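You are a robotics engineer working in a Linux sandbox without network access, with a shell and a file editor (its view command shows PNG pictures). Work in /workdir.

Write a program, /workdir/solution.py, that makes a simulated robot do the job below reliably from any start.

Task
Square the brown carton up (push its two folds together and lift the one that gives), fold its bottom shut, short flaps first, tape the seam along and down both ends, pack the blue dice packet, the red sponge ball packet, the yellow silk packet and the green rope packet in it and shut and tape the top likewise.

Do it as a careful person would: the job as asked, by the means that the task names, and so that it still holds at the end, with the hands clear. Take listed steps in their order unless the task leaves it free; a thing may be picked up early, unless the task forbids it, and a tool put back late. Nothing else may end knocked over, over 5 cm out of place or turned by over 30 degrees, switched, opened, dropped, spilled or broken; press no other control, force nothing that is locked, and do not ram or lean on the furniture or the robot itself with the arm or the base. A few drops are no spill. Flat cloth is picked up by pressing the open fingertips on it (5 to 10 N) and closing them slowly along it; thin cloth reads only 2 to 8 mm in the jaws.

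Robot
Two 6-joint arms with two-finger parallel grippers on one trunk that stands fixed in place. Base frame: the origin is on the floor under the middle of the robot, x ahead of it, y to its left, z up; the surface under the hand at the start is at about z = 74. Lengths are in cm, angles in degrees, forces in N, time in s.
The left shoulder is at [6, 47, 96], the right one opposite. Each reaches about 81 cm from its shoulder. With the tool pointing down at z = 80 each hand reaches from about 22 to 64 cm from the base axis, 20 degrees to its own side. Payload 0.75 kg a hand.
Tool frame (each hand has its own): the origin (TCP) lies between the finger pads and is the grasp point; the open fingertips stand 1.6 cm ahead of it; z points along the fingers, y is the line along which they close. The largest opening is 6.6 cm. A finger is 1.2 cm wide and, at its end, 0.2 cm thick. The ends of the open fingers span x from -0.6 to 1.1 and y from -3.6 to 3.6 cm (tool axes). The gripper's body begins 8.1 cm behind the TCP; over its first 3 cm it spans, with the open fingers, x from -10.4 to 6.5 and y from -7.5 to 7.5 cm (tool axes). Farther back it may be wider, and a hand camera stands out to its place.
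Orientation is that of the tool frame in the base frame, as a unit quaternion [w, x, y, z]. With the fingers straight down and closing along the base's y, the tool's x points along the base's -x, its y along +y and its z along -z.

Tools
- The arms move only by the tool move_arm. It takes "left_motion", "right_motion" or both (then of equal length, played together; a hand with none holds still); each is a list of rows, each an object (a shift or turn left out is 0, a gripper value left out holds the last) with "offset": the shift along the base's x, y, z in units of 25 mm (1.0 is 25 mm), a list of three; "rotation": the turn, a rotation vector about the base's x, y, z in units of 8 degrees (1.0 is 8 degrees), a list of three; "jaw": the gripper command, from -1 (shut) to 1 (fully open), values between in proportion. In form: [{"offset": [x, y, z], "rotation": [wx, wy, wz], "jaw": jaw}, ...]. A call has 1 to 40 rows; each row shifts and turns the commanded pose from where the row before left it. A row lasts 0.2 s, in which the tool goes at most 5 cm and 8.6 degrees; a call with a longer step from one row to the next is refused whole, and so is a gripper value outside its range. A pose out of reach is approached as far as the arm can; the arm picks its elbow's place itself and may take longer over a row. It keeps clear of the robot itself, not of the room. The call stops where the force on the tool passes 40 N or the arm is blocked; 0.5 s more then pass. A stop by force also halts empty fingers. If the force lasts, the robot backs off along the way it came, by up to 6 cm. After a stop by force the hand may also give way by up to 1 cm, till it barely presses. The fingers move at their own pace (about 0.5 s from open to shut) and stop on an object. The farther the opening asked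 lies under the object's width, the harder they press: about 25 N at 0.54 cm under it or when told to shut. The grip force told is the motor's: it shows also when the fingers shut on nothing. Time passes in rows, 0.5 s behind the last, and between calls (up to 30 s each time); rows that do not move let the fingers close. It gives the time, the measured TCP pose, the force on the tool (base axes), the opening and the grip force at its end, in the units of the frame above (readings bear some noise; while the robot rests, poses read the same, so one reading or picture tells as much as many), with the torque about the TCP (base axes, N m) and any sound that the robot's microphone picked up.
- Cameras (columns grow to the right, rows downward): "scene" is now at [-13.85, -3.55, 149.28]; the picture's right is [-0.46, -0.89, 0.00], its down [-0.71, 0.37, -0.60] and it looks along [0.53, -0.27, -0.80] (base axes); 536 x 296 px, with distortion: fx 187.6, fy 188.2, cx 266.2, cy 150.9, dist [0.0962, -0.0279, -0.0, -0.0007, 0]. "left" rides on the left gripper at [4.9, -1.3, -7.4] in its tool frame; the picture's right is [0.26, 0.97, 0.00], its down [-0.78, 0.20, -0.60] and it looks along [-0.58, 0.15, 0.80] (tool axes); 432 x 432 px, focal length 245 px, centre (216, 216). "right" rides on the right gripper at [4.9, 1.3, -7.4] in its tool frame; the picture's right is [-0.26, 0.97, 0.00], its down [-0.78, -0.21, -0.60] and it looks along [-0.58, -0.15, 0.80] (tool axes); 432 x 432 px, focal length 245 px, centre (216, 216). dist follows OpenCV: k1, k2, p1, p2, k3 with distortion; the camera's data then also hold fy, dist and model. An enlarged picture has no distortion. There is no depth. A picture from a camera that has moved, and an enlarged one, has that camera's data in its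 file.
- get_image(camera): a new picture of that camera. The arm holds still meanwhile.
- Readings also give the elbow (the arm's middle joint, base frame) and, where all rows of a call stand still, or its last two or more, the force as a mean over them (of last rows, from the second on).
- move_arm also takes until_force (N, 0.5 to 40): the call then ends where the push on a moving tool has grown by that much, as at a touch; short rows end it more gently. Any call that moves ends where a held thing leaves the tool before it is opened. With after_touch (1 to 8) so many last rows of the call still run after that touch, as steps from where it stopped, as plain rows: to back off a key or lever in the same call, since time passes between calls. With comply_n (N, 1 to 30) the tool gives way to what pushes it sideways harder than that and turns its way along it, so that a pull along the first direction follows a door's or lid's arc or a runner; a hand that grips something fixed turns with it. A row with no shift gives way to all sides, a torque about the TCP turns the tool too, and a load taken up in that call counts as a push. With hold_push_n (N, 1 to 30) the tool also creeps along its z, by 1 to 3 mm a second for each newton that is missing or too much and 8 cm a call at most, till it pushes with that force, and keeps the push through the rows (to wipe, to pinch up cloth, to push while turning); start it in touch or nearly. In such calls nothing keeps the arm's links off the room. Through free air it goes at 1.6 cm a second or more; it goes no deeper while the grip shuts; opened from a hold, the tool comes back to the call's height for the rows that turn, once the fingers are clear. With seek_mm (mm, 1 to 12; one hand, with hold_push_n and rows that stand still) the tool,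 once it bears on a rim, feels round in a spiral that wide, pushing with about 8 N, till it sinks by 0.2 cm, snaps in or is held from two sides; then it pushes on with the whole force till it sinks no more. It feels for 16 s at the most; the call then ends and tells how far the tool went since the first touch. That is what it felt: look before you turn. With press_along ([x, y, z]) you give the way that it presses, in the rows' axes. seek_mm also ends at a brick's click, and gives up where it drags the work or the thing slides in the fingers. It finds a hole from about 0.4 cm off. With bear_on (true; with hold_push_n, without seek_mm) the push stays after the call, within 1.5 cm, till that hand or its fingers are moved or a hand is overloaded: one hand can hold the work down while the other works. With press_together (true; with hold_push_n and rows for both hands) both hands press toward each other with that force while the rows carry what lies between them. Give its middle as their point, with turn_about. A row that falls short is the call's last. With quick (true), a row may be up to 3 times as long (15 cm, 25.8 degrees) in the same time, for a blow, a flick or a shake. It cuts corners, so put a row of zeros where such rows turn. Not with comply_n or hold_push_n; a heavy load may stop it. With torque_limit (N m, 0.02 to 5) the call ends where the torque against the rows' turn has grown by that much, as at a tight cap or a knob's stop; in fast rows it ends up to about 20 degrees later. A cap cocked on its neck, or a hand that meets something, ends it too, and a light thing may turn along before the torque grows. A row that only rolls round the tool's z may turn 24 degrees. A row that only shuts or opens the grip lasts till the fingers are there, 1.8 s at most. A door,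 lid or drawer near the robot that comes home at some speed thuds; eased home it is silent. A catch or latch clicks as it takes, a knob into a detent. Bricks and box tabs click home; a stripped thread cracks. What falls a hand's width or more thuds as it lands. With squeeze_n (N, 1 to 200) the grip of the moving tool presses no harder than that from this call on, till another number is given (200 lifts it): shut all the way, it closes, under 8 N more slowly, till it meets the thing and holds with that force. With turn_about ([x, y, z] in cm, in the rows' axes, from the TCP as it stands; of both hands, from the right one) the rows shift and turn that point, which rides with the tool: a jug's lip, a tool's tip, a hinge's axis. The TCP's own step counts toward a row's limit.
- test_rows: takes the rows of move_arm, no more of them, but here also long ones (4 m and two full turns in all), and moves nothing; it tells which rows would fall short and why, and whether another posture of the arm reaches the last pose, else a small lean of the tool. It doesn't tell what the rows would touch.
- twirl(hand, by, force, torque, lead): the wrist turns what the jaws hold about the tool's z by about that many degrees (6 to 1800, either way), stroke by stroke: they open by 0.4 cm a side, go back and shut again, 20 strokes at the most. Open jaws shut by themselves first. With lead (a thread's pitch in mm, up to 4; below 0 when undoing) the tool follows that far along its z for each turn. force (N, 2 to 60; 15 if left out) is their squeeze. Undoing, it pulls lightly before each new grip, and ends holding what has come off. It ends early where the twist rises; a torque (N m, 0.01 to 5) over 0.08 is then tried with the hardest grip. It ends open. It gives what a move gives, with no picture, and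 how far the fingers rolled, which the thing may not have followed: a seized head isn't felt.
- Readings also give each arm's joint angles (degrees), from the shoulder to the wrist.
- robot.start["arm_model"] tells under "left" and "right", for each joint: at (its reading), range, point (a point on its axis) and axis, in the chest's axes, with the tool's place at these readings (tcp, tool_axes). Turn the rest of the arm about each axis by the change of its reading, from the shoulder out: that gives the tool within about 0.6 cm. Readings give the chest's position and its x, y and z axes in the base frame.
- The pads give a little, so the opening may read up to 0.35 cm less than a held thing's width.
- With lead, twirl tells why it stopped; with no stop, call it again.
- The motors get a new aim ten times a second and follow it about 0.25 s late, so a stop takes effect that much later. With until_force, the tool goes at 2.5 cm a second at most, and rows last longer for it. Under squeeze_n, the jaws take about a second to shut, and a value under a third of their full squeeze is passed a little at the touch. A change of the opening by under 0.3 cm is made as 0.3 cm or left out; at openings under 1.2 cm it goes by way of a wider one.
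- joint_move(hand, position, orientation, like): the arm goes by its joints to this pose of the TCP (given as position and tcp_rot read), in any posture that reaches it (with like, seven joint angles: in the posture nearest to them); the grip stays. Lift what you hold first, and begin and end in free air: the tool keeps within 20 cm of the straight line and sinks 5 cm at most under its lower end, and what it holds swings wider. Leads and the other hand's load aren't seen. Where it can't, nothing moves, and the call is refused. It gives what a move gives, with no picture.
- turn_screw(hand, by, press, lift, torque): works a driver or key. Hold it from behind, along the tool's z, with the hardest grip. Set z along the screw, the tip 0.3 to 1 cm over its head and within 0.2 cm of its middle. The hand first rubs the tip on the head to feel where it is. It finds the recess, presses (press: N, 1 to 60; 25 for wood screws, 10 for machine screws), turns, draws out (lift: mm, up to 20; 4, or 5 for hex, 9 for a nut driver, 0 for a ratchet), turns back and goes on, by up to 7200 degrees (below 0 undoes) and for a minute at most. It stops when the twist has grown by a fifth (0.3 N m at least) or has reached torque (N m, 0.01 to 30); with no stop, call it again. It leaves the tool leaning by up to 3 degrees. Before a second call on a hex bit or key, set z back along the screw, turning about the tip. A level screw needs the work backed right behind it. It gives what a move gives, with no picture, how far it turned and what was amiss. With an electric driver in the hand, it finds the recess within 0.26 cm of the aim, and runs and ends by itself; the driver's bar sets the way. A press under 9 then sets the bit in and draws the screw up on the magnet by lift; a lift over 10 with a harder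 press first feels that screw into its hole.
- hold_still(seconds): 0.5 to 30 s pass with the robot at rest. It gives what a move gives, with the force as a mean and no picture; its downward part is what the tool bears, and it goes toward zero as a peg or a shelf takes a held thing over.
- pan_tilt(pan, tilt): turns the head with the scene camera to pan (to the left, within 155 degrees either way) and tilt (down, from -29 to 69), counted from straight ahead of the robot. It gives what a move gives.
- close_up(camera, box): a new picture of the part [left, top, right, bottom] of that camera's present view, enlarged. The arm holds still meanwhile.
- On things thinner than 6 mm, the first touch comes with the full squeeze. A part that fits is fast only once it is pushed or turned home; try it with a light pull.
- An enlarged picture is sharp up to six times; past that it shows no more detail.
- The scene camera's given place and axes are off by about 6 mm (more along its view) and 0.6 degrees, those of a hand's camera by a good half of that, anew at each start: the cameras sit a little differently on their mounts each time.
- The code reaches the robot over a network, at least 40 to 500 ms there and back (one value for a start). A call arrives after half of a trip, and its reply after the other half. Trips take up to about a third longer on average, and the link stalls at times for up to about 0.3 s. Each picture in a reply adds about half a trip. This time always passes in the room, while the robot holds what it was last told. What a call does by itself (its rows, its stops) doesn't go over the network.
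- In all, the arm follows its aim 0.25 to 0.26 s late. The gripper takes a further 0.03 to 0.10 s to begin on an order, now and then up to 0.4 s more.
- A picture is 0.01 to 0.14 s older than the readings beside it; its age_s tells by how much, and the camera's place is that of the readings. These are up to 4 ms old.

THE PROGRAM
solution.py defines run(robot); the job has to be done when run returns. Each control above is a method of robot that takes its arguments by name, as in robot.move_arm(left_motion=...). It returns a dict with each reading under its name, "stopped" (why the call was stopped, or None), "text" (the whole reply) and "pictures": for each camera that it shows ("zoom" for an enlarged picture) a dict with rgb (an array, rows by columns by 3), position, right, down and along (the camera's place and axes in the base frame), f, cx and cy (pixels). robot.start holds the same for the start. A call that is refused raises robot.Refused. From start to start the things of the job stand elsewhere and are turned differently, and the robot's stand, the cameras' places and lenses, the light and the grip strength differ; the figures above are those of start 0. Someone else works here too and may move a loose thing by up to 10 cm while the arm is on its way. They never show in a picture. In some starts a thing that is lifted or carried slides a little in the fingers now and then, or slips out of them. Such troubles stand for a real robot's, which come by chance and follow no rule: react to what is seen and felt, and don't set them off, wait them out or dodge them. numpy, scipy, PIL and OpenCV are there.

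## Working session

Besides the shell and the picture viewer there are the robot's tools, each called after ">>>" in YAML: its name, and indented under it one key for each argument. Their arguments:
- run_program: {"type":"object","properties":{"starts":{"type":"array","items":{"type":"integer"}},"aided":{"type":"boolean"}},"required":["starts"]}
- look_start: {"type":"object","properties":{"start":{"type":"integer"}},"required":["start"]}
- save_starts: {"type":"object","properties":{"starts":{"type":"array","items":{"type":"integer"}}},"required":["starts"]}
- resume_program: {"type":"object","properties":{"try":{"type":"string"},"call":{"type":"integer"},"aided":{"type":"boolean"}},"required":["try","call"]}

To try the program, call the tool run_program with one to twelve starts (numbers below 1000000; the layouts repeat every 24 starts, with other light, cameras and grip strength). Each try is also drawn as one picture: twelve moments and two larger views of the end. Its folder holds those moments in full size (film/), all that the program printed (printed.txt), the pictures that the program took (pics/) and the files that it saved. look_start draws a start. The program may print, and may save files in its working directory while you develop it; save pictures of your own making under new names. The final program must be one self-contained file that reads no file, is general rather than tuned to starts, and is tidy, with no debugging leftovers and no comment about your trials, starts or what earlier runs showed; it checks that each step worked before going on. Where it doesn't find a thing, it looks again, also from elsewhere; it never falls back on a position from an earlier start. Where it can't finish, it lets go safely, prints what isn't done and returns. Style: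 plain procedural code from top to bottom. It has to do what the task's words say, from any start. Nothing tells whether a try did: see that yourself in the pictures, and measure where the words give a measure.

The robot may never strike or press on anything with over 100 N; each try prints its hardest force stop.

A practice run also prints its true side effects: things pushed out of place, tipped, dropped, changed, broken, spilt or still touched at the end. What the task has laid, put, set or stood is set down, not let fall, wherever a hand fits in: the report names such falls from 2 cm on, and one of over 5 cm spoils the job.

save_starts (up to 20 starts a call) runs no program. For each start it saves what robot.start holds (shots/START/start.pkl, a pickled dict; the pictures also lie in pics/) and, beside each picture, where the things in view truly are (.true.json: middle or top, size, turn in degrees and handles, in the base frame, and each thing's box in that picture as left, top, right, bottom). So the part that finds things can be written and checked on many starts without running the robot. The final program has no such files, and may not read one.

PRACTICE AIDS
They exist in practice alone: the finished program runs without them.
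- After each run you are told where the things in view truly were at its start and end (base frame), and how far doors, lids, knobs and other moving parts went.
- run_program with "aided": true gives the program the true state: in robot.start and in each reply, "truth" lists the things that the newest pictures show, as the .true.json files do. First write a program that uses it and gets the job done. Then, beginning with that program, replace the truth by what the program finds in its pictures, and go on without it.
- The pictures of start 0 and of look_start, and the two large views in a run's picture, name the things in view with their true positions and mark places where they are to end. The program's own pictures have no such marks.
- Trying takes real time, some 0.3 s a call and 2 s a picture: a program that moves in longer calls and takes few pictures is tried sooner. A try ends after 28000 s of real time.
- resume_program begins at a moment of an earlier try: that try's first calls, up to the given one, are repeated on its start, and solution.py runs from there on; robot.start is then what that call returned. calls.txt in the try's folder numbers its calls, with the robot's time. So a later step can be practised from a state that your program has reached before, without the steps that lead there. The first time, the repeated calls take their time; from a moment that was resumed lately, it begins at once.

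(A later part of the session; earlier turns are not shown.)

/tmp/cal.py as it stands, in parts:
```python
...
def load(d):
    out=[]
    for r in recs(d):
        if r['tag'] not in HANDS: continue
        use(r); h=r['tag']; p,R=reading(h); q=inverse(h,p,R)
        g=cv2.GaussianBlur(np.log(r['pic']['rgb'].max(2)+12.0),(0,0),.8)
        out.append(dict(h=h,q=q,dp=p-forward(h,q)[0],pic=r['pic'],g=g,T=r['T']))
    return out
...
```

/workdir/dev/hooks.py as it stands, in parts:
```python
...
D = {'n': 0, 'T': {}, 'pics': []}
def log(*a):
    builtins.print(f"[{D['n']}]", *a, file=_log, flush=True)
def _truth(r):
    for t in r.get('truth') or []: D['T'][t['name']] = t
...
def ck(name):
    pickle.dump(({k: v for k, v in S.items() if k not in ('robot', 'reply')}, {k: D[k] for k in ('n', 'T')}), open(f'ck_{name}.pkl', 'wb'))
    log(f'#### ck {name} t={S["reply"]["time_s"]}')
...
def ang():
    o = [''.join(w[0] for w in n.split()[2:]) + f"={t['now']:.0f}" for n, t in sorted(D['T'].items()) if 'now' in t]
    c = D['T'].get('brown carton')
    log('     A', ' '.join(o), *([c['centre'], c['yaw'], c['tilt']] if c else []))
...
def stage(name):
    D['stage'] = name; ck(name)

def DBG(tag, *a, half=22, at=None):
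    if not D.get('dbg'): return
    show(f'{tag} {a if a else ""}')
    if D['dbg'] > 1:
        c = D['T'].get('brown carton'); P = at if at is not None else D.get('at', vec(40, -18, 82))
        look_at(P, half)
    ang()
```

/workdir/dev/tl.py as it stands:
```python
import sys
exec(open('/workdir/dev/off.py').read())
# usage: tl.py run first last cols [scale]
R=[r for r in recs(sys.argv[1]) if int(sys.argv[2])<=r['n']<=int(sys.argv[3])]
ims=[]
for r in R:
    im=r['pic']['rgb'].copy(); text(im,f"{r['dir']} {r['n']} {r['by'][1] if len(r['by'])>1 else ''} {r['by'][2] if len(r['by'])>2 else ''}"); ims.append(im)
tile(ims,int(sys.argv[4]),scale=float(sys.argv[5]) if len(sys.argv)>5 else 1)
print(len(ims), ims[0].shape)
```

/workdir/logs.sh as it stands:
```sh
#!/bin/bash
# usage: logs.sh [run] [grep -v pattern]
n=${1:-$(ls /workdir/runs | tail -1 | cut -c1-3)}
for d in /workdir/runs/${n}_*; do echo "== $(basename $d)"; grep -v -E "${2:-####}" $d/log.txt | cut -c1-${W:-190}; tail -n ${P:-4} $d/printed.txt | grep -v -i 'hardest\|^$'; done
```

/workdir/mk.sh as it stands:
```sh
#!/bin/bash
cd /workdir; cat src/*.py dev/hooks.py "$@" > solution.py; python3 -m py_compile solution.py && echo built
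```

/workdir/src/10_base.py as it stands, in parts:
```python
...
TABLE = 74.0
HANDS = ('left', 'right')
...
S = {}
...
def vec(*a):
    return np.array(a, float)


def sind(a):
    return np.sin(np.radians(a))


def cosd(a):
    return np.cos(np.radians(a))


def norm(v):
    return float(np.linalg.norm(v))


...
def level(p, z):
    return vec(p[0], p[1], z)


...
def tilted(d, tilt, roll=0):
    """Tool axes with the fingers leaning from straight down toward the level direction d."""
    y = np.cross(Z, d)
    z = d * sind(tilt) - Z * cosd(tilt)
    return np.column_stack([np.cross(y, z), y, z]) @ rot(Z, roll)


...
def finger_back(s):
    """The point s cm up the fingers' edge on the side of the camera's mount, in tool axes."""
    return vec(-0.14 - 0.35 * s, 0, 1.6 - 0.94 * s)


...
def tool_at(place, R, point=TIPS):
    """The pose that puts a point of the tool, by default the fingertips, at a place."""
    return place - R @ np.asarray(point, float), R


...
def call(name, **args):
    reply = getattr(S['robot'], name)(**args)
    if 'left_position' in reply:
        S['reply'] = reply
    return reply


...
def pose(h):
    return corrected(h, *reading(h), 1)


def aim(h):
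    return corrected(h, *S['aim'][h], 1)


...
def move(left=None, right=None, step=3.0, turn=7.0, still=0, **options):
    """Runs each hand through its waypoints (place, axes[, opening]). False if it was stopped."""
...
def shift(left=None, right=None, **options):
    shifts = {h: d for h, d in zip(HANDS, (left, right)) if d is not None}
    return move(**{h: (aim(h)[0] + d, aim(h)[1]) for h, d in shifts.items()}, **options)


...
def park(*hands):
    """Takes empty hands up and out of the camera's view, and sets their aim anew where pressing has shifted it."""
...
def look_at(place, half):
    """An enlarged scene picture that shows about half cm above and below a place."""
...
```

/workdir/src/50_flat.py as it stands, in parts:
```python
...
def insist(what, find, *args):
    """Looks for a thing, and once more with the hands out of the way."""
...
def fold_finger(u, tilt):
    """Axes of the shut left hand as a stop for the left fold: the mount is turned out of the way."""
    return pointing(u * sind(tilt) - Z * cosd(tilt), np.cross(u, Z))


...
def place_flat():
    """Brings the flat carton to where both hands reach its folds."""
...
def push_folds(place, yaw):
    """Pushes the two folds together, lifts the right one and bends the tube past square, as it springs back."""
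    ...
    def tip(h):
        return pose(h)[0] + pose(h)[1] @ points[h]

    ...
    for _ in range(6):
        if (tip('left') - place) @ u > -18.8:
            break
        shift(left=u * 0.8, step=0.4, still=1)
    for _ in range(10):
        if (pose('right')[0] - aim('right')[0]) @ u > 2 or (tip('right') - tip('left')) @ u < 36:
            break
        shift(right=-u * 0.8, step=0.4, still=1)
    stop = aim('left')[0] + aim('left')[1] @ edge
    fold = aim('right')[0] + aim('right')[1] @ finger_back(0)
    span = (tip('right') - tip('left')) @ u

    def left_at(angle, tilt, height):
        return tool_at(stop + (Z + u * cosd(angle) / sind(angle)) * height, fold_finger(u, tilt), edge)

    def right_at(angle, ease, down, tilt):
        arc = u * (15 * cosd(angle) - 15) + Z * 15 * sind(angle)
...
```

View /workdir/view/a.png

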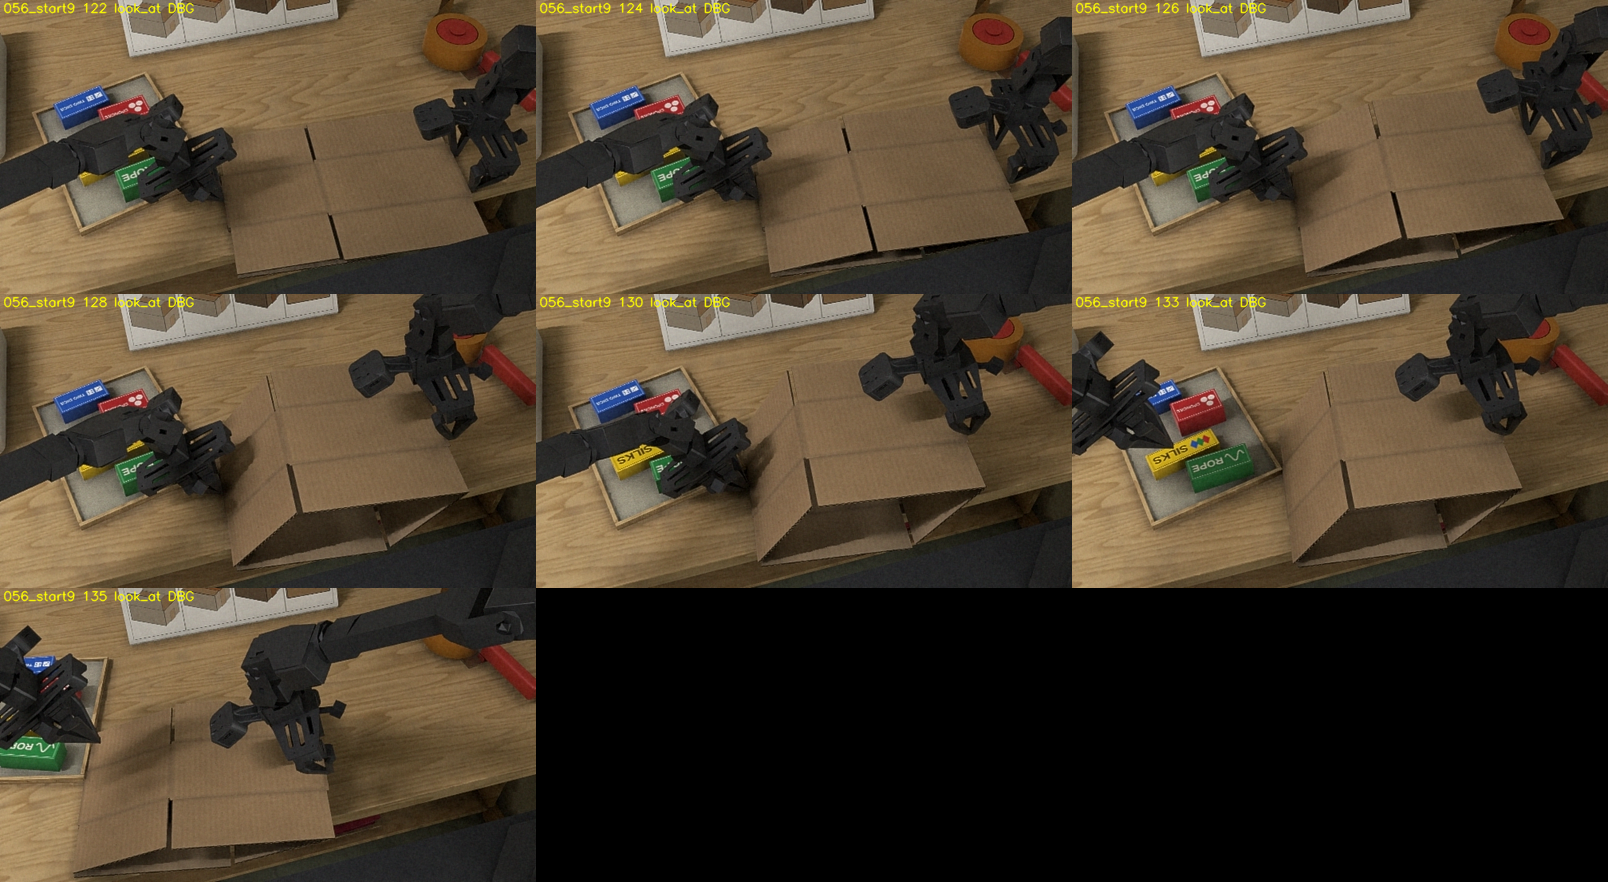

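```bash
cd /workdir; python3 - <<'E'
s=open('src/50_flat.py').read()
i=s.index("    stop = aim('left')[0]")
new='''    stop = level(tip('left') + u * 0.4, aim('left')[0][2] + (aim('left')[1] @ edge)[2])
    hinge = tip('right') - u * 15
    DBG('squeezed', (tip('right') - tip('left')) @ u)

    def left_at(angle, tilt, height):
        return tool_at(stop + (Z + u * cosd(angle) / sind(angle)) * height, fold_finger(u, tilt), edge)

    def right_at(angle, radius, tilt, up):
        return tool_at(hinge + (u * cosd(angle) + Z * sind(angle)) * radius, tilted(-u, tilt), finger_back(up))

    def lean():
        p, R = pose('right')
        low = tip('left')
        span = (p + R @ finger_back(2.4) - low) @ u - 22.5
        return 90 - np.degrees(np.arcsin(np.clip(span / (15 - low[2] + TABLE), -1, 1)))

    move(right=right_at(12, 13, 6, 0), step=0.4, still=4)
    DBG(13)
    move(right=right_at(28, 13.5, 14, 0), step=0.5, turn=2)
    DBG(28)
    move(right=right_at(45, 14.4, 24, 0), left=left_at(45, 30, 0), step=0.6, turn=2)
    DBG(45)
    move(right=[right_at(60, 15, 24, 1.2), right_at(75, 15, 24, 2.4)], step=0.6, still=2)
    DBG(75, lean())
    move(left=[left_at(76, 42, 3.5), left_at(85, 55, 7), left_at(90, 55, 7)], step=0.7, turn=3,
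         right=[right_at(78, 15, 5, 2.4), right_at(85, 14.8, -15, 2.4), right_at(105, 14.3, -20, 2.4)], still=2)
    DBG(105, lean())
    for _ in range(5):
        if lean() > 106:
            break
        shift(left=u * 0.6, step=0.4, still=2)
        DBG('more', lean())
    shift(left=Z * 4 - u * 7, step=1)
    shift(left=Z * 10 - u * 8)
    DBG('off')
    hinge = hinge + u * 1.5
    move(right=[right_at(a, 14.3, -20, 2.4) for a in (120, 130)], step=0.8)
    DBG(130)
    move(right=[right_at(a, 12, -20, 0) for a in (138, 149)], step=0.8, still=2)
    DBG(147)
    move(right=[right_at(a, 12.5, -20, 0) for a in (130, 110, 90, 75)], step=0.8)
    shift(right=u * 4 + Z * 8)
    park(*HANDS)
    return place - u * 7.5
'''
open('src/50_flat.py','w').write(s[:i]+new)
E
cat > dev/f3.py <<'E'
def autoresume(robot, name):
    best=None
    for f in glob.glob(f'/workdir/runs/*/ck_{name}.pkl'):
        d=f.rsplit('/',1)[0]
        l=[l for l in open(d+'/log.txt') if f'ck {name} ' in l]
        if not l or abs(float(l[0].split('t=')[1])-robot.start['time_s'])>4: continue
        s,dd=pickle.load(open(f,'rb'))
        e=sum(norm(vec(*dd.get('at_'+h,s['aim'][h][0]))-robot.start[h+'_position']) for h in HANDS)+0.05*abs(float(l[0].split('t=')[1])-robot.start['time_s'])
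        if best is None or e<best[0]: best=(e,s,dd,d)
    e,s,dd,d=best
    S.update(crept=set()); S.update(s); D.update(dd); S['robot']=robot; S['reply']=robot.start; _truth(robot.start); log(d,f'{e:.2f}')
def run(robot):
    autoresume(robot,'square')
    p,y=insist('flat',find_flat); D['dbg']=2; D['at']=level(p,81); M=push_folds(p,y)
    call('hold_still',seconds=3); look_at(level(M,81),22); ang(); stage('stand')
E
./mk.sh dev/f3.py
```

```text
built
```

>>> resume_program:
  try: "056_start9"
  call: 102
  aided: true

```text
start 9: the program crashed; ended at 158 s after 0 calls; force stops 0; side effects: none; picture: runs/057_start9/film.png
truly, at the start (base frame, cm): blue dice packet middle [61.9, 8.3, 76.0], turned 106.0 degrees; brown carton inside top [43.5, -22.0, 81.8], turned -90.0 degrees; red sponge ball packet middle [56.8, 1.5, 76.5], turned 101.0 degrees; yellow silk packet middle [49.2, 4.8, 75.8], turned 105.0 degrees; green rope packet middle [44.1, -0.5, 76.3], turned 100.0 degrees; brown carton back bottom flap middle [39.1, -37.0, 75.1], turned to 0.0 degrees (shut 90.0, open 0.0); brown carton back wall middle [48.0, -37.0, 75.1], turned to 178.0 degrees (shut 90.0, open 0.0); brown carton back top flap middle [56.9, -37.0, 75.1], turned to 0.0 degrees (shut 90.0, open 0.0); brown carton front bottom flap middle [39.1, -22.0, 74.2], turned to 0.0 degrees (shut 90.0, open 0.0); brown carton left bottom flap middle [39.5, -18.5, 74.8], turned to 0.0 degrees (shut 90.0, open 0.0); brown carton left wall middle [48.0, -18.5, 74.8], turned to 2.0 degrees (shut 90.0, open 0.0); red tape gun middle [56.0, -58.0, 76.9], turned 10.0 degrees; brown carton front top flap middle [56.9, -22.0, 74.2], turned to 0.0 degrees (shut 90.0, open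 0.0); brown carton left top flap middle [56.5, -18.5, 74.8], turned to 0.0 degrees (shut 90.0, open 0.0)
truly, at the end (base frame, cm): brown carton middle [34.7, -22.7, 74.2], turned -94.0 degrees; blue dice packet middle [61.9, 8.3, 76.0], turned 106.0 degrees; brown carton inside top [30.3, -22.4, 81.8], turned -94.0 degrees; red sponge ball packet middle [56.8, 1.5, 76.5], turned 101.0 degrees; yellow silk packet middle [49.2, 4.8, 75.8], turned 105.0 degrees; green rope packet middle [44.1, -0.5, 76.3], turned 100.0 degrees; brown carton back bottom flap middle [24.9, -37.1, 75.1], turned to 0.0 degrees (shut 90.0, open 0.0); brown carton back wall middle [33.8, -37.6, 75.1], turned to 178.0 degrees (shut 90.0, open 0.0); brown carton back top flap middle [42.6, -38.2, 75.1], turned to 0.0 degrees (shut 90.0, open 0.0); brown carton front bottom flap middle [25.9, -22.1, 74.2], turned to 0.1 degrees (shut 90.0, open 0.0); red tape gun middle [55.5, -61.4, 76.9], turned 8.0 degrees; brown carton left bottom flap middle [26.5, -18.6, 74.8], turned to 0.0 degrees (shut 90.0, open 0.0); brown carton left wall middle [35.0, -19.2, 74.8], turned to 2.0 degrees (shut 90.0, open 0.0); brown carton front top flap middle [43.6, -23.3, 74.2], turned to 0.0 degrees (shut 90.0, open 0.0); brown carton left top flap middle [43.4, -19.7, 74.8], turned to 0.0 degrees (shut 90.0, open 0.0)
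truly, parts that move: brown carton back bottom flap turns from 90 (shut) to 0 (open) degrees: 0 at the start, 0 to 0 on the way, 0 at the end; brown carton back wall turns from 90 (shut) to 0 (open) degrees: 178 at the start, 178 to 178 on the way, 178 at the end; brown carton back top flap turns from 90 (shut) to 0 (open) degrees: 0 at the start, 0 to 0 on the way, 0 at the end; brown carton front bottom flap turns from 90 (shut) to 0 (open) degrees: 0 at the start, 0 to 0.1 on the way, 0.1 at the end; brown carton left bottom flap turns from 90 (shut) to 0 (open) degrees: 0 at the start, 0 to 0 on the way, 0 at the end; brown carton left wall turns from 90 (shut) to 0 (open) degrees: 2 at the start, 2 to 2 on the way, 2 at the end; brown carton front top flap turns from 90 (shut) to 0 (open) degrees: 0 at the start, 0 to 0 on the way, 0 at the end; brown carton left top flap turns from 90 (shut) to 0 (open) degrees: 0 at the start, 0 to 0 on the way, 0 at the end
Traceback (most recent call last):
  File "solution.py", line 895, in run
    autoresume(robot,'square')
    ~~~~~~~~~~^^^^^^^^^^^^^^^^
  File "solution.py", line 888, in autoresume
    if not l or abs(float(l[0].split('t=')[1])-robot.start['time_s'])>4: continue
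                          ~~~~~~~~~~~~~~~~^^^
IndexError: list index out of range
```

```bash
cd /workdir; W=200 ./logs.sh; python3 dev/tl.py $(ls runs | tail -1) 110 235 3
```

```text
== 057_start9
  File "solution.py", line 888, in autoresume
    if not l or abs(float(l[0].split('t=')[1])-robot.start['time_s'])>4: continue
                          ~~~~~~~~~~~~~~~~^^^
IndexError: list index out of rangeTraceback (most recent call last):
  File "/workdir/dev/tl.py", line 8, in <module>
    tile(ims,int(sys.argv[4]),scale=float(sys.argv[5]) if len(sys.argv)>5 else 1)
    ~~~~^^^^^^^^^^^^^^^^^^^^^^^^^^^^^^^^^^^^^^^^^^^^^^^^^^^^^^^^^^^^^^^^^^^^^^^^^
  File "<string>", line 17, in tile
ValueError: max() iterable argument is empty
```

```bash
cd /workdir; python3 - <<'E'
s=open('dev/hooks.py').read()
s=s.replace("{k: D[k] for k in ('n', 'T')}), open","dict({k: D[k] for k in ('n', 'T')}, where=[S['reply'][h + '_position'] for h in HANDS], time=S['reply']['time_s'])), open")
s+='''
def autoresume(robot):
    best = None
    for f in glob.glob('/workdir/runs/*/ck_*.pkl'):
        d, name = f.rsplit('/', 1); name = name[3:-4]
        if int(d.split('/')[-1][:3]) < 55: continue
        l = [l for l in open(d + '/log.txt') if f'#### ck {name} t=' in l]
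        if not l: continue
        dt = abs(float(l[-1].split(' t=')[1]) - robot.start['time_s'])
        if dt > 8: continue
        s, dd = pickle.load(open(f, 'rb'))
        e = sum(norm(vec(*w) - robot.start[h + '_position']) for h, w in zip(HANDS, dd.get('where', [s['aim'][h][0] for h in HANDS]))) + 0.1 * dt
        if best is None or e < best[0]: best = (e, s, dd, d, name)
    e, s, dd, d, name = best
    S.update(crept=set()); S.update(s); D.update(dd); S['robot'] = robot; S['reply'] = robot.start; _truth(robot.start); log(d[14:], name, f'{e:.2f}')
    return name
'''
open('dev/hooks.py','w').write(s)
E
cat > dev/f3.py <<'E'
def run(robot):
    name=autoresume(robot)
    p,y=place_flat() if name=='place' else insist('flat',find_flat)
    if name=='place': stage('square')
    D['dbg']=2; D['at']=level(p,81); M=push_folds(p,y)
    call('hold_still',seconds=3); look_at(level(M,81),22); ang(); stage('stand')
E
./mk.sh dev/f3.py
```

```text
built
```

>>> resume_program:
  try: "056_start9"
  call: 102
  aided: true

```text
start 9: the program ran to its end; ended at 238 s after 52 calls; force stops 2, the hardest at 48 N; side effects: none; picture: runs/058_start9/film.png
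truly, at the start (base frame, cm): blue dice packet middle [61.9, 8.3, 76.0], turned 106.0 degrees; brown carton inside top [43.5, -22.0, 81.8], turned -90.0 degrees; red sponge ball packet middle [56.8, 1.5, 76.5], turned 101.0 degrees; yellow silk packet middle [49.2, 4.8, 75.8], turned 105.0 degrees; green rope packet middle [44.1, -0.5, 76.3], turned 100.0 degrees; brown carton back bottom flap middle [39.1, -37.0, 75.1], turned to 0.0 degrees (shut 90.0, open 0.0); brown carton back wall middle [48.0, -37.0, 75.1], turned to 178.0 degrees (shut 90.0, open 0.0); brown carton back top flap middle [56.9, -37.0, 75.1], turned to 0.0 degrees (shut 90.0, open 0.0); brown carton front bottom flap middle [39.1, -22.0, 74.2], turned to 0.0 degrees (shut 90.0, open 0.0); brown carton left bottom flap middle [39.5, -18.5, 74.8], turned to 0.0 degrees (shut 90.0, open 0.0); brown carton left wall middle [48.0, -18.5, 74.8], turned to 2.0 degrees (shut 90.0, open 0.0); red tape gun middle [56.0, -58.0, 76.9], turned 10.0 degrees; brown carton front top flap middle [56.9, -22.0, 74.2], turned to 0.0 degrees (shut 90.0, open 0.0); brown carton left top flap middle [56.5, -18.5, 74.8], turned to 0.0 degrees (shut 90.0, open 0.0)
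truly, at the end (base frame, cm): brown carton middle [36.0, -18.7, 74.2], turned -95.0 degrees; blue dice packet middle [62.8, 9.1, 76.0], turned 102.0 degrees; red sponge ball packet middle [57.3, 2.7, 76.5], turned 97.0 degrees; yellow silk packet middle [50.0, 6.6, 75.8], turned 101.0 degrees; green rope packet middle [44.8, 2.0, 76.3], turned 98.0 degrees; brown carton right bottom flap middle [26.5, -29.8, 81.8], turned to -0.0 degrees (shut 90.0, open 0.0); brown carton right wall middle [35.0, -30.5, 81.8], turned to 84.6 degrees (shut 90.0, open 0.0); brown carton right top flap middle [43.4, -31.2, 81.8], turned to 0.3 degrees (shut 90.0, open 0.0); brown carton back bottom flap middle [27.0, -19.3, 89.5], turned to 0.0 degrees (shut 90.0, open 0.0); brown carton back wall middle [35.9, -20.1, 89.5], turned to 95.4 degrees (shut 90.0, open 0.0); brown carton back top flap middle [44.7, -20.8, 89.5], turned to 0.0 degrees (shut 90.0, open 0.0); red tape gun middle [55.5, -61.4, 76.9], turned 8.0 degrees; brown carton front bottom flap middle [27.1, -17.9, 74.2], turned to 0.3 degrees (shut 90.0, open 0.0)
truly, parts that move: brown carton back bottom flap turns from 90 (shut) to 0 (open) degrees: 0 at the start, 0 to 0 on the way, 0 at the end; brown carton back wall turns from 90 (shut) to 0 (open) degrees: 178 at the start, 45 to 178 on the way, 95.4 at the end; brown carton back top flap turns from 90 (shut) to 0 (open) degrees: 0 at the start, 0 to 0 on the way, 0 at the end; brown carton front bottom flap turns from 90 (shut) to 0 (open) degrees: 0 at the start, 0 to 0.4 on the way, 0.3 at the end; brown carton left bottom flap turns from 90 (shut) to 0 (open) degrees: 0 at the start, 0 to 0 on the way, 0 at the end; brown carton left wall turns from 90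 (shut) to 0 (open) degrees: 2 at the start, 2 to 135 on the way, 84.6 at the end; brown carton front top flap turns from 90 (shut) to 0 (open) degrees: 0 at the start, 0 to 0.7 on the way, 0.6 at the end; brown carton left top flap turns from 90 (shut) to 0 (open) degrees: 0 at the start, -0.3 to 0.1 on the way, 0.1 at the end
```

```bash
cd /workdir; W=200 ./logs.sh; python3 dev/tl.py $(ls runs | tail -1) 110 235 3
```

```text
== 058_start9
[102] 056_start9 square 0.94
[104] flat [ 34.  -30.   74.7] 266 err [-0.1  0.2] 0
[113] touch left True tip z 74.38
[115] touch right True tip z 74.26
[124] squeezed (np.float64(37.133024262901706),) t=190.9 | l p[38.9 -9.  75.8] e[2.7 1.6 0.5] a2.2 F[-3.4 16.4  8.3] g0.0 | r p[ 33.1 -47.1  75.9] e[ 0.2 -2.3 -0. ] a3.0 F[ -3.6 -18.4   4.9] g6.58
[125]      A bbf=0 btf=0 bw=178 fbf=0 ftf=0 lbf=0 ltf=0 lw=2 rbf=-0 [36.6, -20.9, 74.2] -97.0 0
[126] 13  t=194.1 | l p[39.  -9.  75.8] e[2.8 1.7 0.5] a2.3 F[-3.1 15.7  7.8] g0.0 | r p[ 33.  -46.9  78.1] e[-0.3 -2.  -0.5] a3.5 F[ -1.7 -16.3  -8.4] g6.58
[127]      A bbf=0 btf=0 bw=178 fbf=0 ftf=1 lbf=0 ltf=-0 lw=2 rbf=-0 [36.7, -20.8, 74.8] -98.0 3
[128] 28  t=196.6 | l p[39.  -9.  75.8] e[2.8 1.7 0.5] a2.1 F[-3.  15.9  8.9] g0.0 | r p[ 33.3 -45.8  81.8] e[-0.  -1.5 -0.4] a3.3 F[ -1.3 -11.3  -5.2] g6.58
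[129]      A bbf=0 btf=0 bw=155 fbf=0 ftf=1 lbf=0 ltf=-0 lw=25 rbf=-0 [36.7, -20.8, 74.2] -97.0 0
[130] 45  t=199.1 | l p[39.1 -9.  75.8] e[0.2 0.5 0.5] a0.5 F[-16.2  26.4  10.9] g0.0 | r p[ 33.6 -43.7  85.6] e[ 0.1 -0.8 -0.4] a2.6 F[ 0.2 -5.7 -4.9] g6.58
[131]      A bbf=0 btf=0 bw=137 fbf=0 ftf=1 lbf=0 ltf=-0 lw=43 rbf=-0 [36.7, -21.0, 74.2] -98.0 0
[132]   STOP row 14 (right hand):  at 48 N  move push_folds
[132] 75 (np.float64(63.74335914458729),) t=202.7 | l p[39.1 -8.9 75.8] e[0.2 0.5 0.5] a0.7 F[-7.3 10.7  1.3] g0.0 | r p[ 34.5 -39.2  88.5] e[0. 0. 0.] a0.0 F[-0.5 -1.9  2.9] g6.58
[133]      A bbf=0 btf=0 bw=115 fbf=0 ftf=1 lbf=0 ltf=-0 lw=65 rbf=-0 rw=65 [36.9, -21.0, 74.3] -97.0 1
[134]   STOP row 20 (right hand):  at 40 N  move push_folds
[134] 105 (np.float64(98.10303522669045),) t=207.6 | l p[39.2 -8.6 80.6] e[0. 0. 0.] a0.0 F[-5.   6.6  1.3] g0.0 | r p[ 35.  -32.1  89.3] e[0. 0. 0.] a0.0 F[ 5.6  2.7 -4.9] g6.58
[135]      A bbf=0 btf=0 bw=74 fbf=0 ftf=1 lbf=0 ltf=-0 lw=106 rbf=-0 rw=106 [37.0, -20.9, 76.7] -96.0 13
[136] more (np.float64(99.53365208444126),) t=209.3 | l p[39.5 -8.9 80.9] e[0.4 0.3 0.3] a0.5 F[-10.8  13.6   4.8] g0.0 | r p[ 35.  -32.2  89.4] e[ 0.  -0.1  0.1] a0.3 F[ 4.9  2.9 -4.7] g6.58
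[137]      A bbf=0 btf=0 bw=73 fbf=0 ftf=1 lbf=0 ltf=-0 lw=107 rbf=-0 rw=107 [37.2, -21.1, 76.9] -96.0 14
[138] more (np.float64(103.65478444014514),) t=211.0 | l p[39.4 -9.6 80.7] e[0.3 0.2 0.1] a0.3 F[-9.7 14.2  4.1] g0.0 | r p[ 35.  -32.2  89.4] e[ 0.  -0.1  0.1] a0.4 F[ 4.6  3.6 -4.4] g6.58
[139]      A bbf=0 btf=0 bw=71 fbf=0 ftf=1 lbf=0 ltf=-0 lw=109 rbf=-0 rw=109 [37.1, -21.8, 76.8] -96.0 14
[140] more (np.float64(108.54217418247688),) t=212.8 | l p[ 39.3 -10.3  80.7] e[0.3 0.1 0.1] a0.3 F[-9.3 13.6  5.3] g0.0 | r p[ 35.  -32.2  89.4] e[ 0.  -0.1  0.1] a0.4 F[ 4.   2.  -4.2] g6.58
[141]      A bbf=0 btf=0 bw=68 fbf=0 ftf=1 lbf=0 ltf=-0 lw=112 rbf=-0 rw=112 [37.1, -22.5, 76.8] -96.0 14
[143] off  t=217.3 | l p[40.4  4.  94.3] e[ 0.3 -0.6 -0.3] a0.6 F[11.  -9.3 -3.2] g0.0 | r p[ 35.1 -32.2  89.5] e[ 0.1 -0.1  0.2] a0.4 F[ 3.4  0.9 -3.6] g6.58
[144]      A bbf=0 btf=0 bw=85 fbf=0 ftf=1 lbf=0 ltf=-0 lw=95 rbf=-0 rw=95 [37.1, -21.7, 74.2] -96.0 0
[145] 130  t=220.4 | l p[40.3  4.  94.3] e[ 0.2 -0.5 -0.3] a0.5 F[ 9.9 -8.5 -3.8] g0.0 | r p[ 34.7 -25.9  85.8] e[ 0.1 -0.6  0.7] a1.0 F[-6.2 -7.5  2.3] g6.58
[146]      A bbf=0 btf=0 bw=51 fbf=0 ftf=1 lbf=0 ltf=-0 lw=129 rbf=-0 rtf=0 rw=129 [36.1, -22.8, 74.2] -95.0 0
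[147] 147  t=222.9 | l p[40.3  4.1 94.3] e[ 0.2 -0.5 -0.3] a0.5 F[ 8.5 -7.7 -4.6] g0.0 | r p[ 35.  -23.4  82.8] e[ 0.1 -0.7  0.7] a1.1 F[-7.9 -8.5  4.4] g6.58
[148]      A bbf=0 btf=0 bw=45 fbf=0 ftf=1 lbf=0 ltf=0 lw=135 rbf=-0 rtf=0 rw=135 [35.9, -19.0, 74.2] -96.0 0
[154]      A bbf=0 btf=0 bw=95 fbf=0 ftf=1 lbf=0 ltf=0 lw=85 rbf=-0 rtf=0 rw=85 [36.0, -18.7, 74.2] -95.0 0
13 (294, 536, 3)
```

View /workdir/view/a.png

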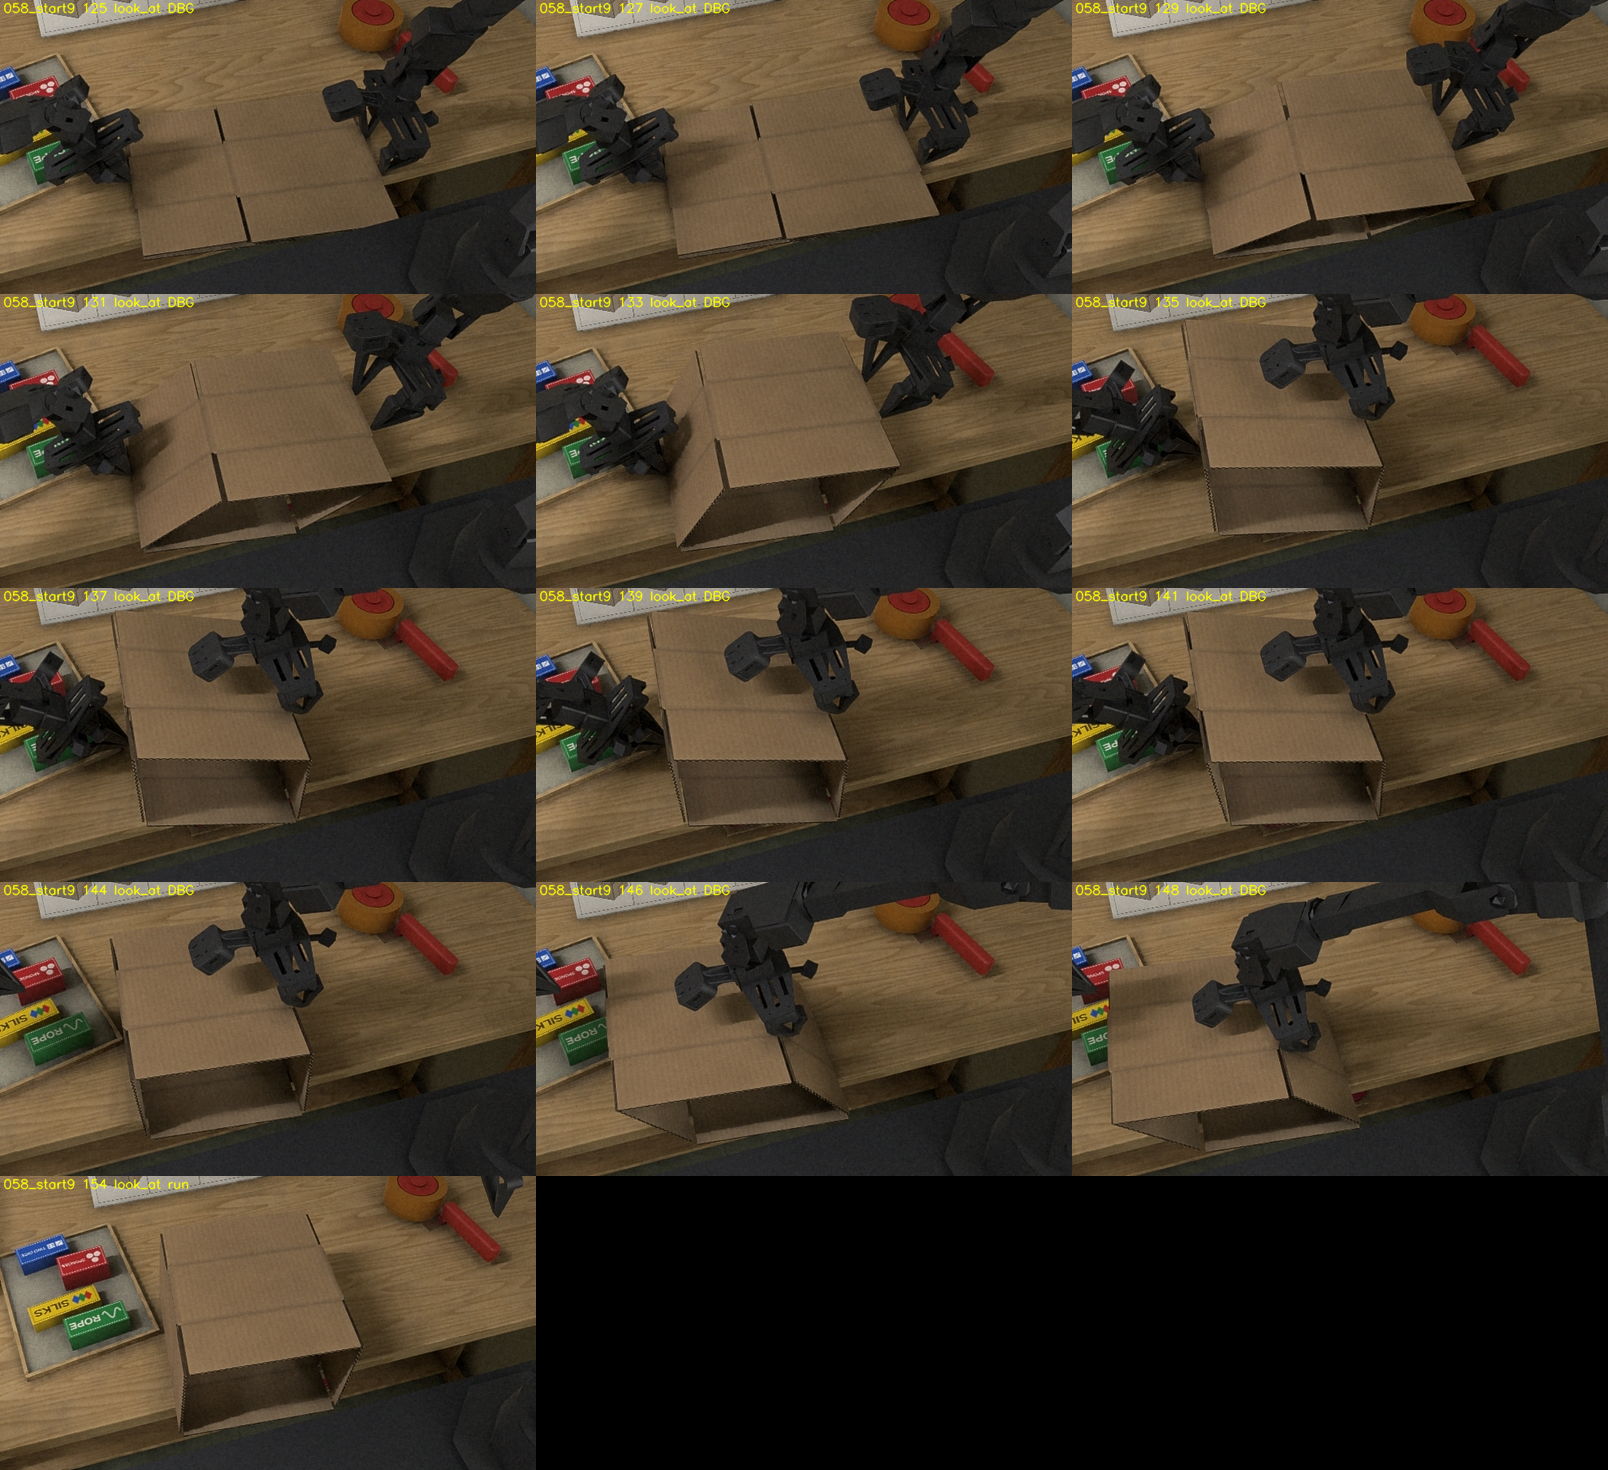

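```bash
cd /workdir; python3 - <<'E'
s=open('src/50_flat.py').read()
i=s.index("    stop = level(tip('left')")
new='''    hinge = tip('right') - u * 15
    DBG('squeezed', (tip('right') - tip('left')) @ u)

    def arc(*points):
        return [tool_at(hinge + (u * cosd(a) + Z * sind(a)) * r, tilted(-u, 6 - a / 6), finger_back(0)) for a, r in points]

    move(right=arc((12, 13), (28, 13.5), (45, 14.2), (62, 14.3), (78, 14.3)), step=0.5, still=1)
    DBG(78)
    move(left=(pose('left')[0] - u * 1.2, aim('left')[1]), step=0.5)
    DBG('eased')
    shift(left=Z * 4 - u * 3, step=1)
    shift(left=Z * 11 - u * 10)
    DBG('off')
    move(right=arc((90, 14.3), (105, 14.3)), step=0.6)
    DBG(105)
    move(right=arc((120, 14.5), (134, 14.7), (146, 14.7)), step=0.6, still=2)
    DBG(147)
    move(right=arc((130, 15), (115, 15.3), (100, 16), (90, 18)), step=0.8)
    park(*HANDS)
    return place - u * 7.5
'''
open('src/50_flat.py','w').write(s[:i]+new)
E
./mk.sh dev/f3.py
```

```text
built
```

>>> resume_program:
  try: "056_start9"
  call: 102
  aided: true

```text
start 9: the program ran to its end; ended at 228 s after 38 calls; force stops 0; side effects: none; picture: runs/059_start9/film.png
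truly, at the start (base frame, cm): blue dice packet middle [61.9, 8.3, 76.0], turned 106.0 degrees; brown carton inside top [43.5, -22.0, 81.8], turned -90.0 degrees; red sponge ball packet middle [56.8, 1.5, 76.5], turned 101.0 degrees; yellow silk packet middle [49.2, 4.8, 75.8], turned 105.0 degrees; green rope packet middle [44.1, -0.5, 76.3], turned 100.0 degrees; brown carton back bottom flap middle [39.1, -37.0, 75.1], turned to 0.0 degrees (shut 90.0, open 0.0); brown carton back wall middle [48.0, -37.0, 75.1], turned to 178.0 degrees (shut 90.0, open 0.0); brown carton back top flap middle [56.9, -37.0, 75.1], turned to 0.0 degrees (shut 90.0, open 0.0); brown carton front bottom flap middle [39.1, -22.0, 74.2], turned to 0.0 degrees (shut 90.0, open 0.0); brown carton left bottom flap middle [39.5, -18.5, 74.8], turned to 0.0 degrees (shut 90.0, open 0.0); brown carton left wall middle [48.0, -18.5, 74.8], turned to 2.0 degrees (shut 90.0, open 0.0); red tape gun middle [56.0, -58.0, 76.9], turned 10.0 degrees; brown carton front top flap middle [56.9, -22.0, 74.2], turned to 0.0 degrees (shut 90.0, open 0.0); brown carton left top flap middle [56.5, -18.5, 74.8], turned to 0.0 degrees (shut 90.0, open 0.0)
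truly, at the end (base frame, cm): brown carton middle [35.3, -17.1, 74.2], turned -94.0 degrees; blue dice packet middle [63.6, 9.4, 76.0], turned 98.0 degrees; red sponge ball packet middle [57.6, 3.3, 76.5], turned 93.0 degrees; yellow silk packet middle [50.6, 7.6, 75.8], turned 97.0 degrees; green rope packet middle [44.8, 3.1, 76.3], turned 92.0 degrees; brown carton right bottom flap middle [26.0, -28.6, 81.8], turned to -0.0 degrees (shut 90.0, open 0.0); brown carton right wall middle [34.5, -29.1, 81.8], turned to 83.1 degrees (shut 90.0, open 0.0); brown carton right top flap middle [43.0, -29.7, 81.8], turned to 0.2 degrees (shut 90.0, open 0.0); brown carton back bottom flap middle [26.3, -18.3, 89.4], turned to 0.0 degrees (shut 90.0, open 0.0); brown carton back wall middle [35.2, -18.9, 89.4], turned to 96.9 degrees (shut 90.0, open 0.0); brown carton back top flap middle [44.0, -19.5, 89.4], turned to 0.0 degrees (shut 90.0, open 0.0); red tape gun middle [55.5, -61.4, 76.9], turned 8.0 degrees; brown carton front bottom flap middle [26.4, -16.5, 74.2], turned to 0.2 degrees (shut 90.0, open 0.0)
truly, parts that move: brown carton back bottom flap turns from 90 (shut) to 0 (open) degrees: 0 at the start, 0 to 0 on the way, 0 at the end; brown carton back wall turns from 90 (shut) to 0 (open) degrees: 178 at the start, 45 to 178 on the way, 96.9 at the end; brown carton back top flap turns from 90 (shut) to 0 (open) degrees: 0 at the start, 0 to 0 on the way, 0 at the end; brown carton front bottom flap turns from 90 (shut) to 0 (open) degrees: 0 at the start, 0 to 0.2 on the way, 0.2 at the end; brown carton left bottom flap turns from 90 (shut) to 0 (open) degrees: 0 at the start, 0 to 0 on the way, 0 at the end; brown carton left wall turns from 90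 (shut) to 0 (open) degrees: 2 at the start, 2 to 135 on the way, 83.1 at the end; brown carton front top flap turns from 90 (shut) to 0 (open) degrees: 0 at the start, 0 to 0.7 on the way, 0.7 at the end; brown carton left top flap turns from 90 (shut) to 0 (open) degrees: 0 at the start, 0 to 1.2 on the way, 1.2 at the end
```

```bash
cd /workdir; W=200 ./logs.sh; python3 dev/tl.py $(ls runs | tail -1) 110 235 3
```

```text
== 059_start9
[102] 056_start9 square 0.94
[104] flat [ 34.  -30.   74.7] 266 err [-0.1  0.2] 0
[111] touch left True tip z 74.37
[113] touch right True tip z 74.26
[122] squeezed (np.float64(37.20108173867343),) t=188.1 | l p[38.1 -9.6 75.8] e[2.2 1.5 0.5] a2.1 F[-6.  16.2 10. ] g0.0 | r p[ 33.1 -47.7  75.9] e[ 0.2 -2.1 -0. ] a2.0 F[  0.4 -17.1   2.9] g6.58
[123]      A bbf=0 btf=0 bw=178 fbf=0 ftf=0 lbf=0 ltf=0 lw=2 rbf=-0 [36.1, -21.4, 74.2] -96.0 0
[125] 78  t=198.1 | l p[38.3 -9.5 75.8] e[2.4 1.5 0.5] a2.1 F[-4.2 16.9  8.9] g0.0 | r p[ 34.5 -36.3  90.2] e[ 0.4 -0.9  0.2] a1.7 F[-8.  -7.7  5.3] g6.58
[126]      A bbf=0 btf=0 bw=102 fbf=0 ftf=1 lbf=0 ltf=-0 lw=78 rbf=-0 rw=78 [36.3, -21.6, 74.3] -96.0 1
[127] eased  t=200.6 | l p[38.  -8.9 75.8] e[-0.4 -0.6 -0. ] a0.5 F[ 14.2 -19.   -2.8] g0.0 | r p[ 34.5 -36.2  90.2] e[ 0.4 -0.8  0.2] a1.9 F[-1.7 -5.1  8.9] g6.58
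[128]      A bbf=0 btf=0 bw=103 fbf=0 ftf=1 lbf=0 ltf=-0 lw=77 rbf=-0 rw=77 [36.3, -21.6, 74.2] -96.0 0
[130] off  t=204.2 | l p[39.2  4.2 90.5] e[-0.1 -0.5 -0.3] a1.1 F[ 12.5 -10.8  -2.9] g0.0 | r p[ 34.5 -36.1  90.2] e[ 0.4 -0.7  0.3] a1.7 F[-1.1 -4.3  7.8] g6.58
[131]      A bbf=0 btf=0 bw=103 fbf=0 ftf=1 lbf=0 ltf=-0 lw=77 rbf=-0 rw=77 [36.3, -21.5, 74.2] -96.0 0
[132] 105  t=207.8 | l p[39.1  4.3 90.5] e[-0.2 -0.4 -0.3] a1.2 F[ 8.3 -8.5 -3.3] g0.0 | r p[ 35.  -29.   90.2] e[ 0.5 -0.4  0.4] a1.7 F[-3.3 -3.9  8.8] g6.58
[133]      A bbf=0 btf=0 bw=80 fbf=0 ftf=1 lbf=0 ltf=-0 lw=100 rbf=-0 rw=100 [36.1, -20.0, 74.2] -96.0 0
[134]   MOVED stock tray [53.3  4.1 74.6] [54.4, 6.0, 74.6] hand 21 ['<module>', 'run', 'push_folds', 'move']
[134] 147  t=213.1 | l p[39.1  4.3 90.6] e[-0.2 -0.3 -0.2] a1.2 F[ 6.3 -6.5 -3.7] g0.0 | r p[ 35.5 -20.7  84. ] e[ 0.4 -0.7 -0.1] a1.0 F[ -7.  -10.6   3.6] g6.58
[135]      A bbf=0 btf=0 bw=45 fbf=0 ftf=1 lbf=0 ltf=1 lw=135 rbf=-0 rtf=0 rw=135 [35.1, -17.4, 74.3] -95.0 0
[140]      A bbf=0 btf=0 bw=97 fbf=0 ftf=1 lbf=0 ltf=1 lw=83 rbf=-0 rtf=0 rw=83 [35.3, -17.1, 74.2] -94.0 0
7 (294, 536, 3)
```

View /workdir/view/a.png

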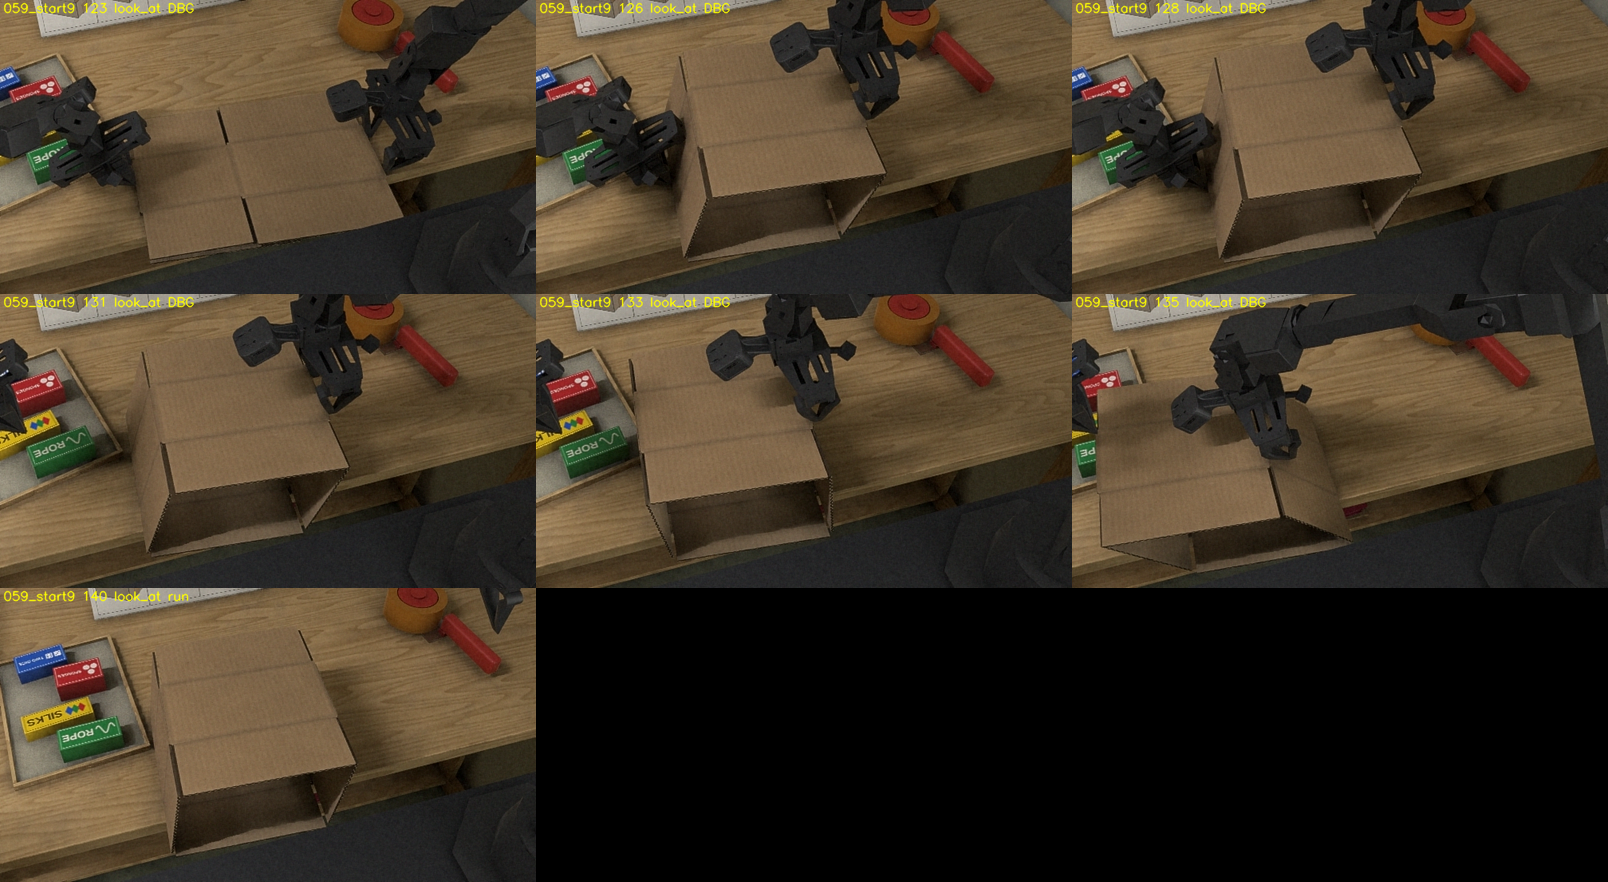

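```bash
cd /workdir; python3 - <<'E'
s=open('src/50_flat.py').read()
i=s.index("    def arc(*points)")
new='''    def arc(*points):
        return [tool_at(hinge + (u * cosd(a) + Z * sind(a)) * radius + u * max(0, a - 105) / 20,
                        tilted(-u, np.interp(a, (28, 95), (6, -25))), finger_back(0)) for a, radius in points]

    move(right=arc((12, 13), (28, 13.5), (45, 14.1), (62, 14.1), (78, 13.8)), step=0.5, still=1)
    DBG(78)
    move(left=(pose('left')[0] - u * 1.2, aim('left')[1]), step=0.5)
    shift(left=Z * 4 - u * 3, step=1)
    shift(left=Z * 11 - u * 10)
    DBG('off')
    move(right=arc((90, 13.7), (105, 13.7)), step=0.6)
    DBG(105)
    move(right=arc((120, 13.7), (134, 13.5), (145, 13.3)), step=0.6, still=2)
    DBG(147)
    move(right=arc((130, 14), (115, 14.7), (100, 15.5), (90, 18)), step=0.8)
    park(*HANDS)
    return place - u * 7.5
'''
open('src/50_flat.py','w').write(s[:i]+new)
E
sed -i "s/D\['dbg'\]=2/D['dbg']=2/" dev/f3.py; ./mk.sh dev/f3.py; grep '####' runs/055_*/log.txt | grep place
```

```text
built
runs/055_start10/log.txt:[87] #### ck place t=128.6
runs/055_start13/log.txt:[86] #### ck place t=151.4
runs/055_start15/log.txt:[68] #### ck place t=103.7
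runs/055_start19/log.txt:[68] #### ck place t=115.3
runs/055_start4/log.txt:[86] #### ck place t=142.1
runs/055_start9/log.txt:[86] #### ck place t=132.5
```

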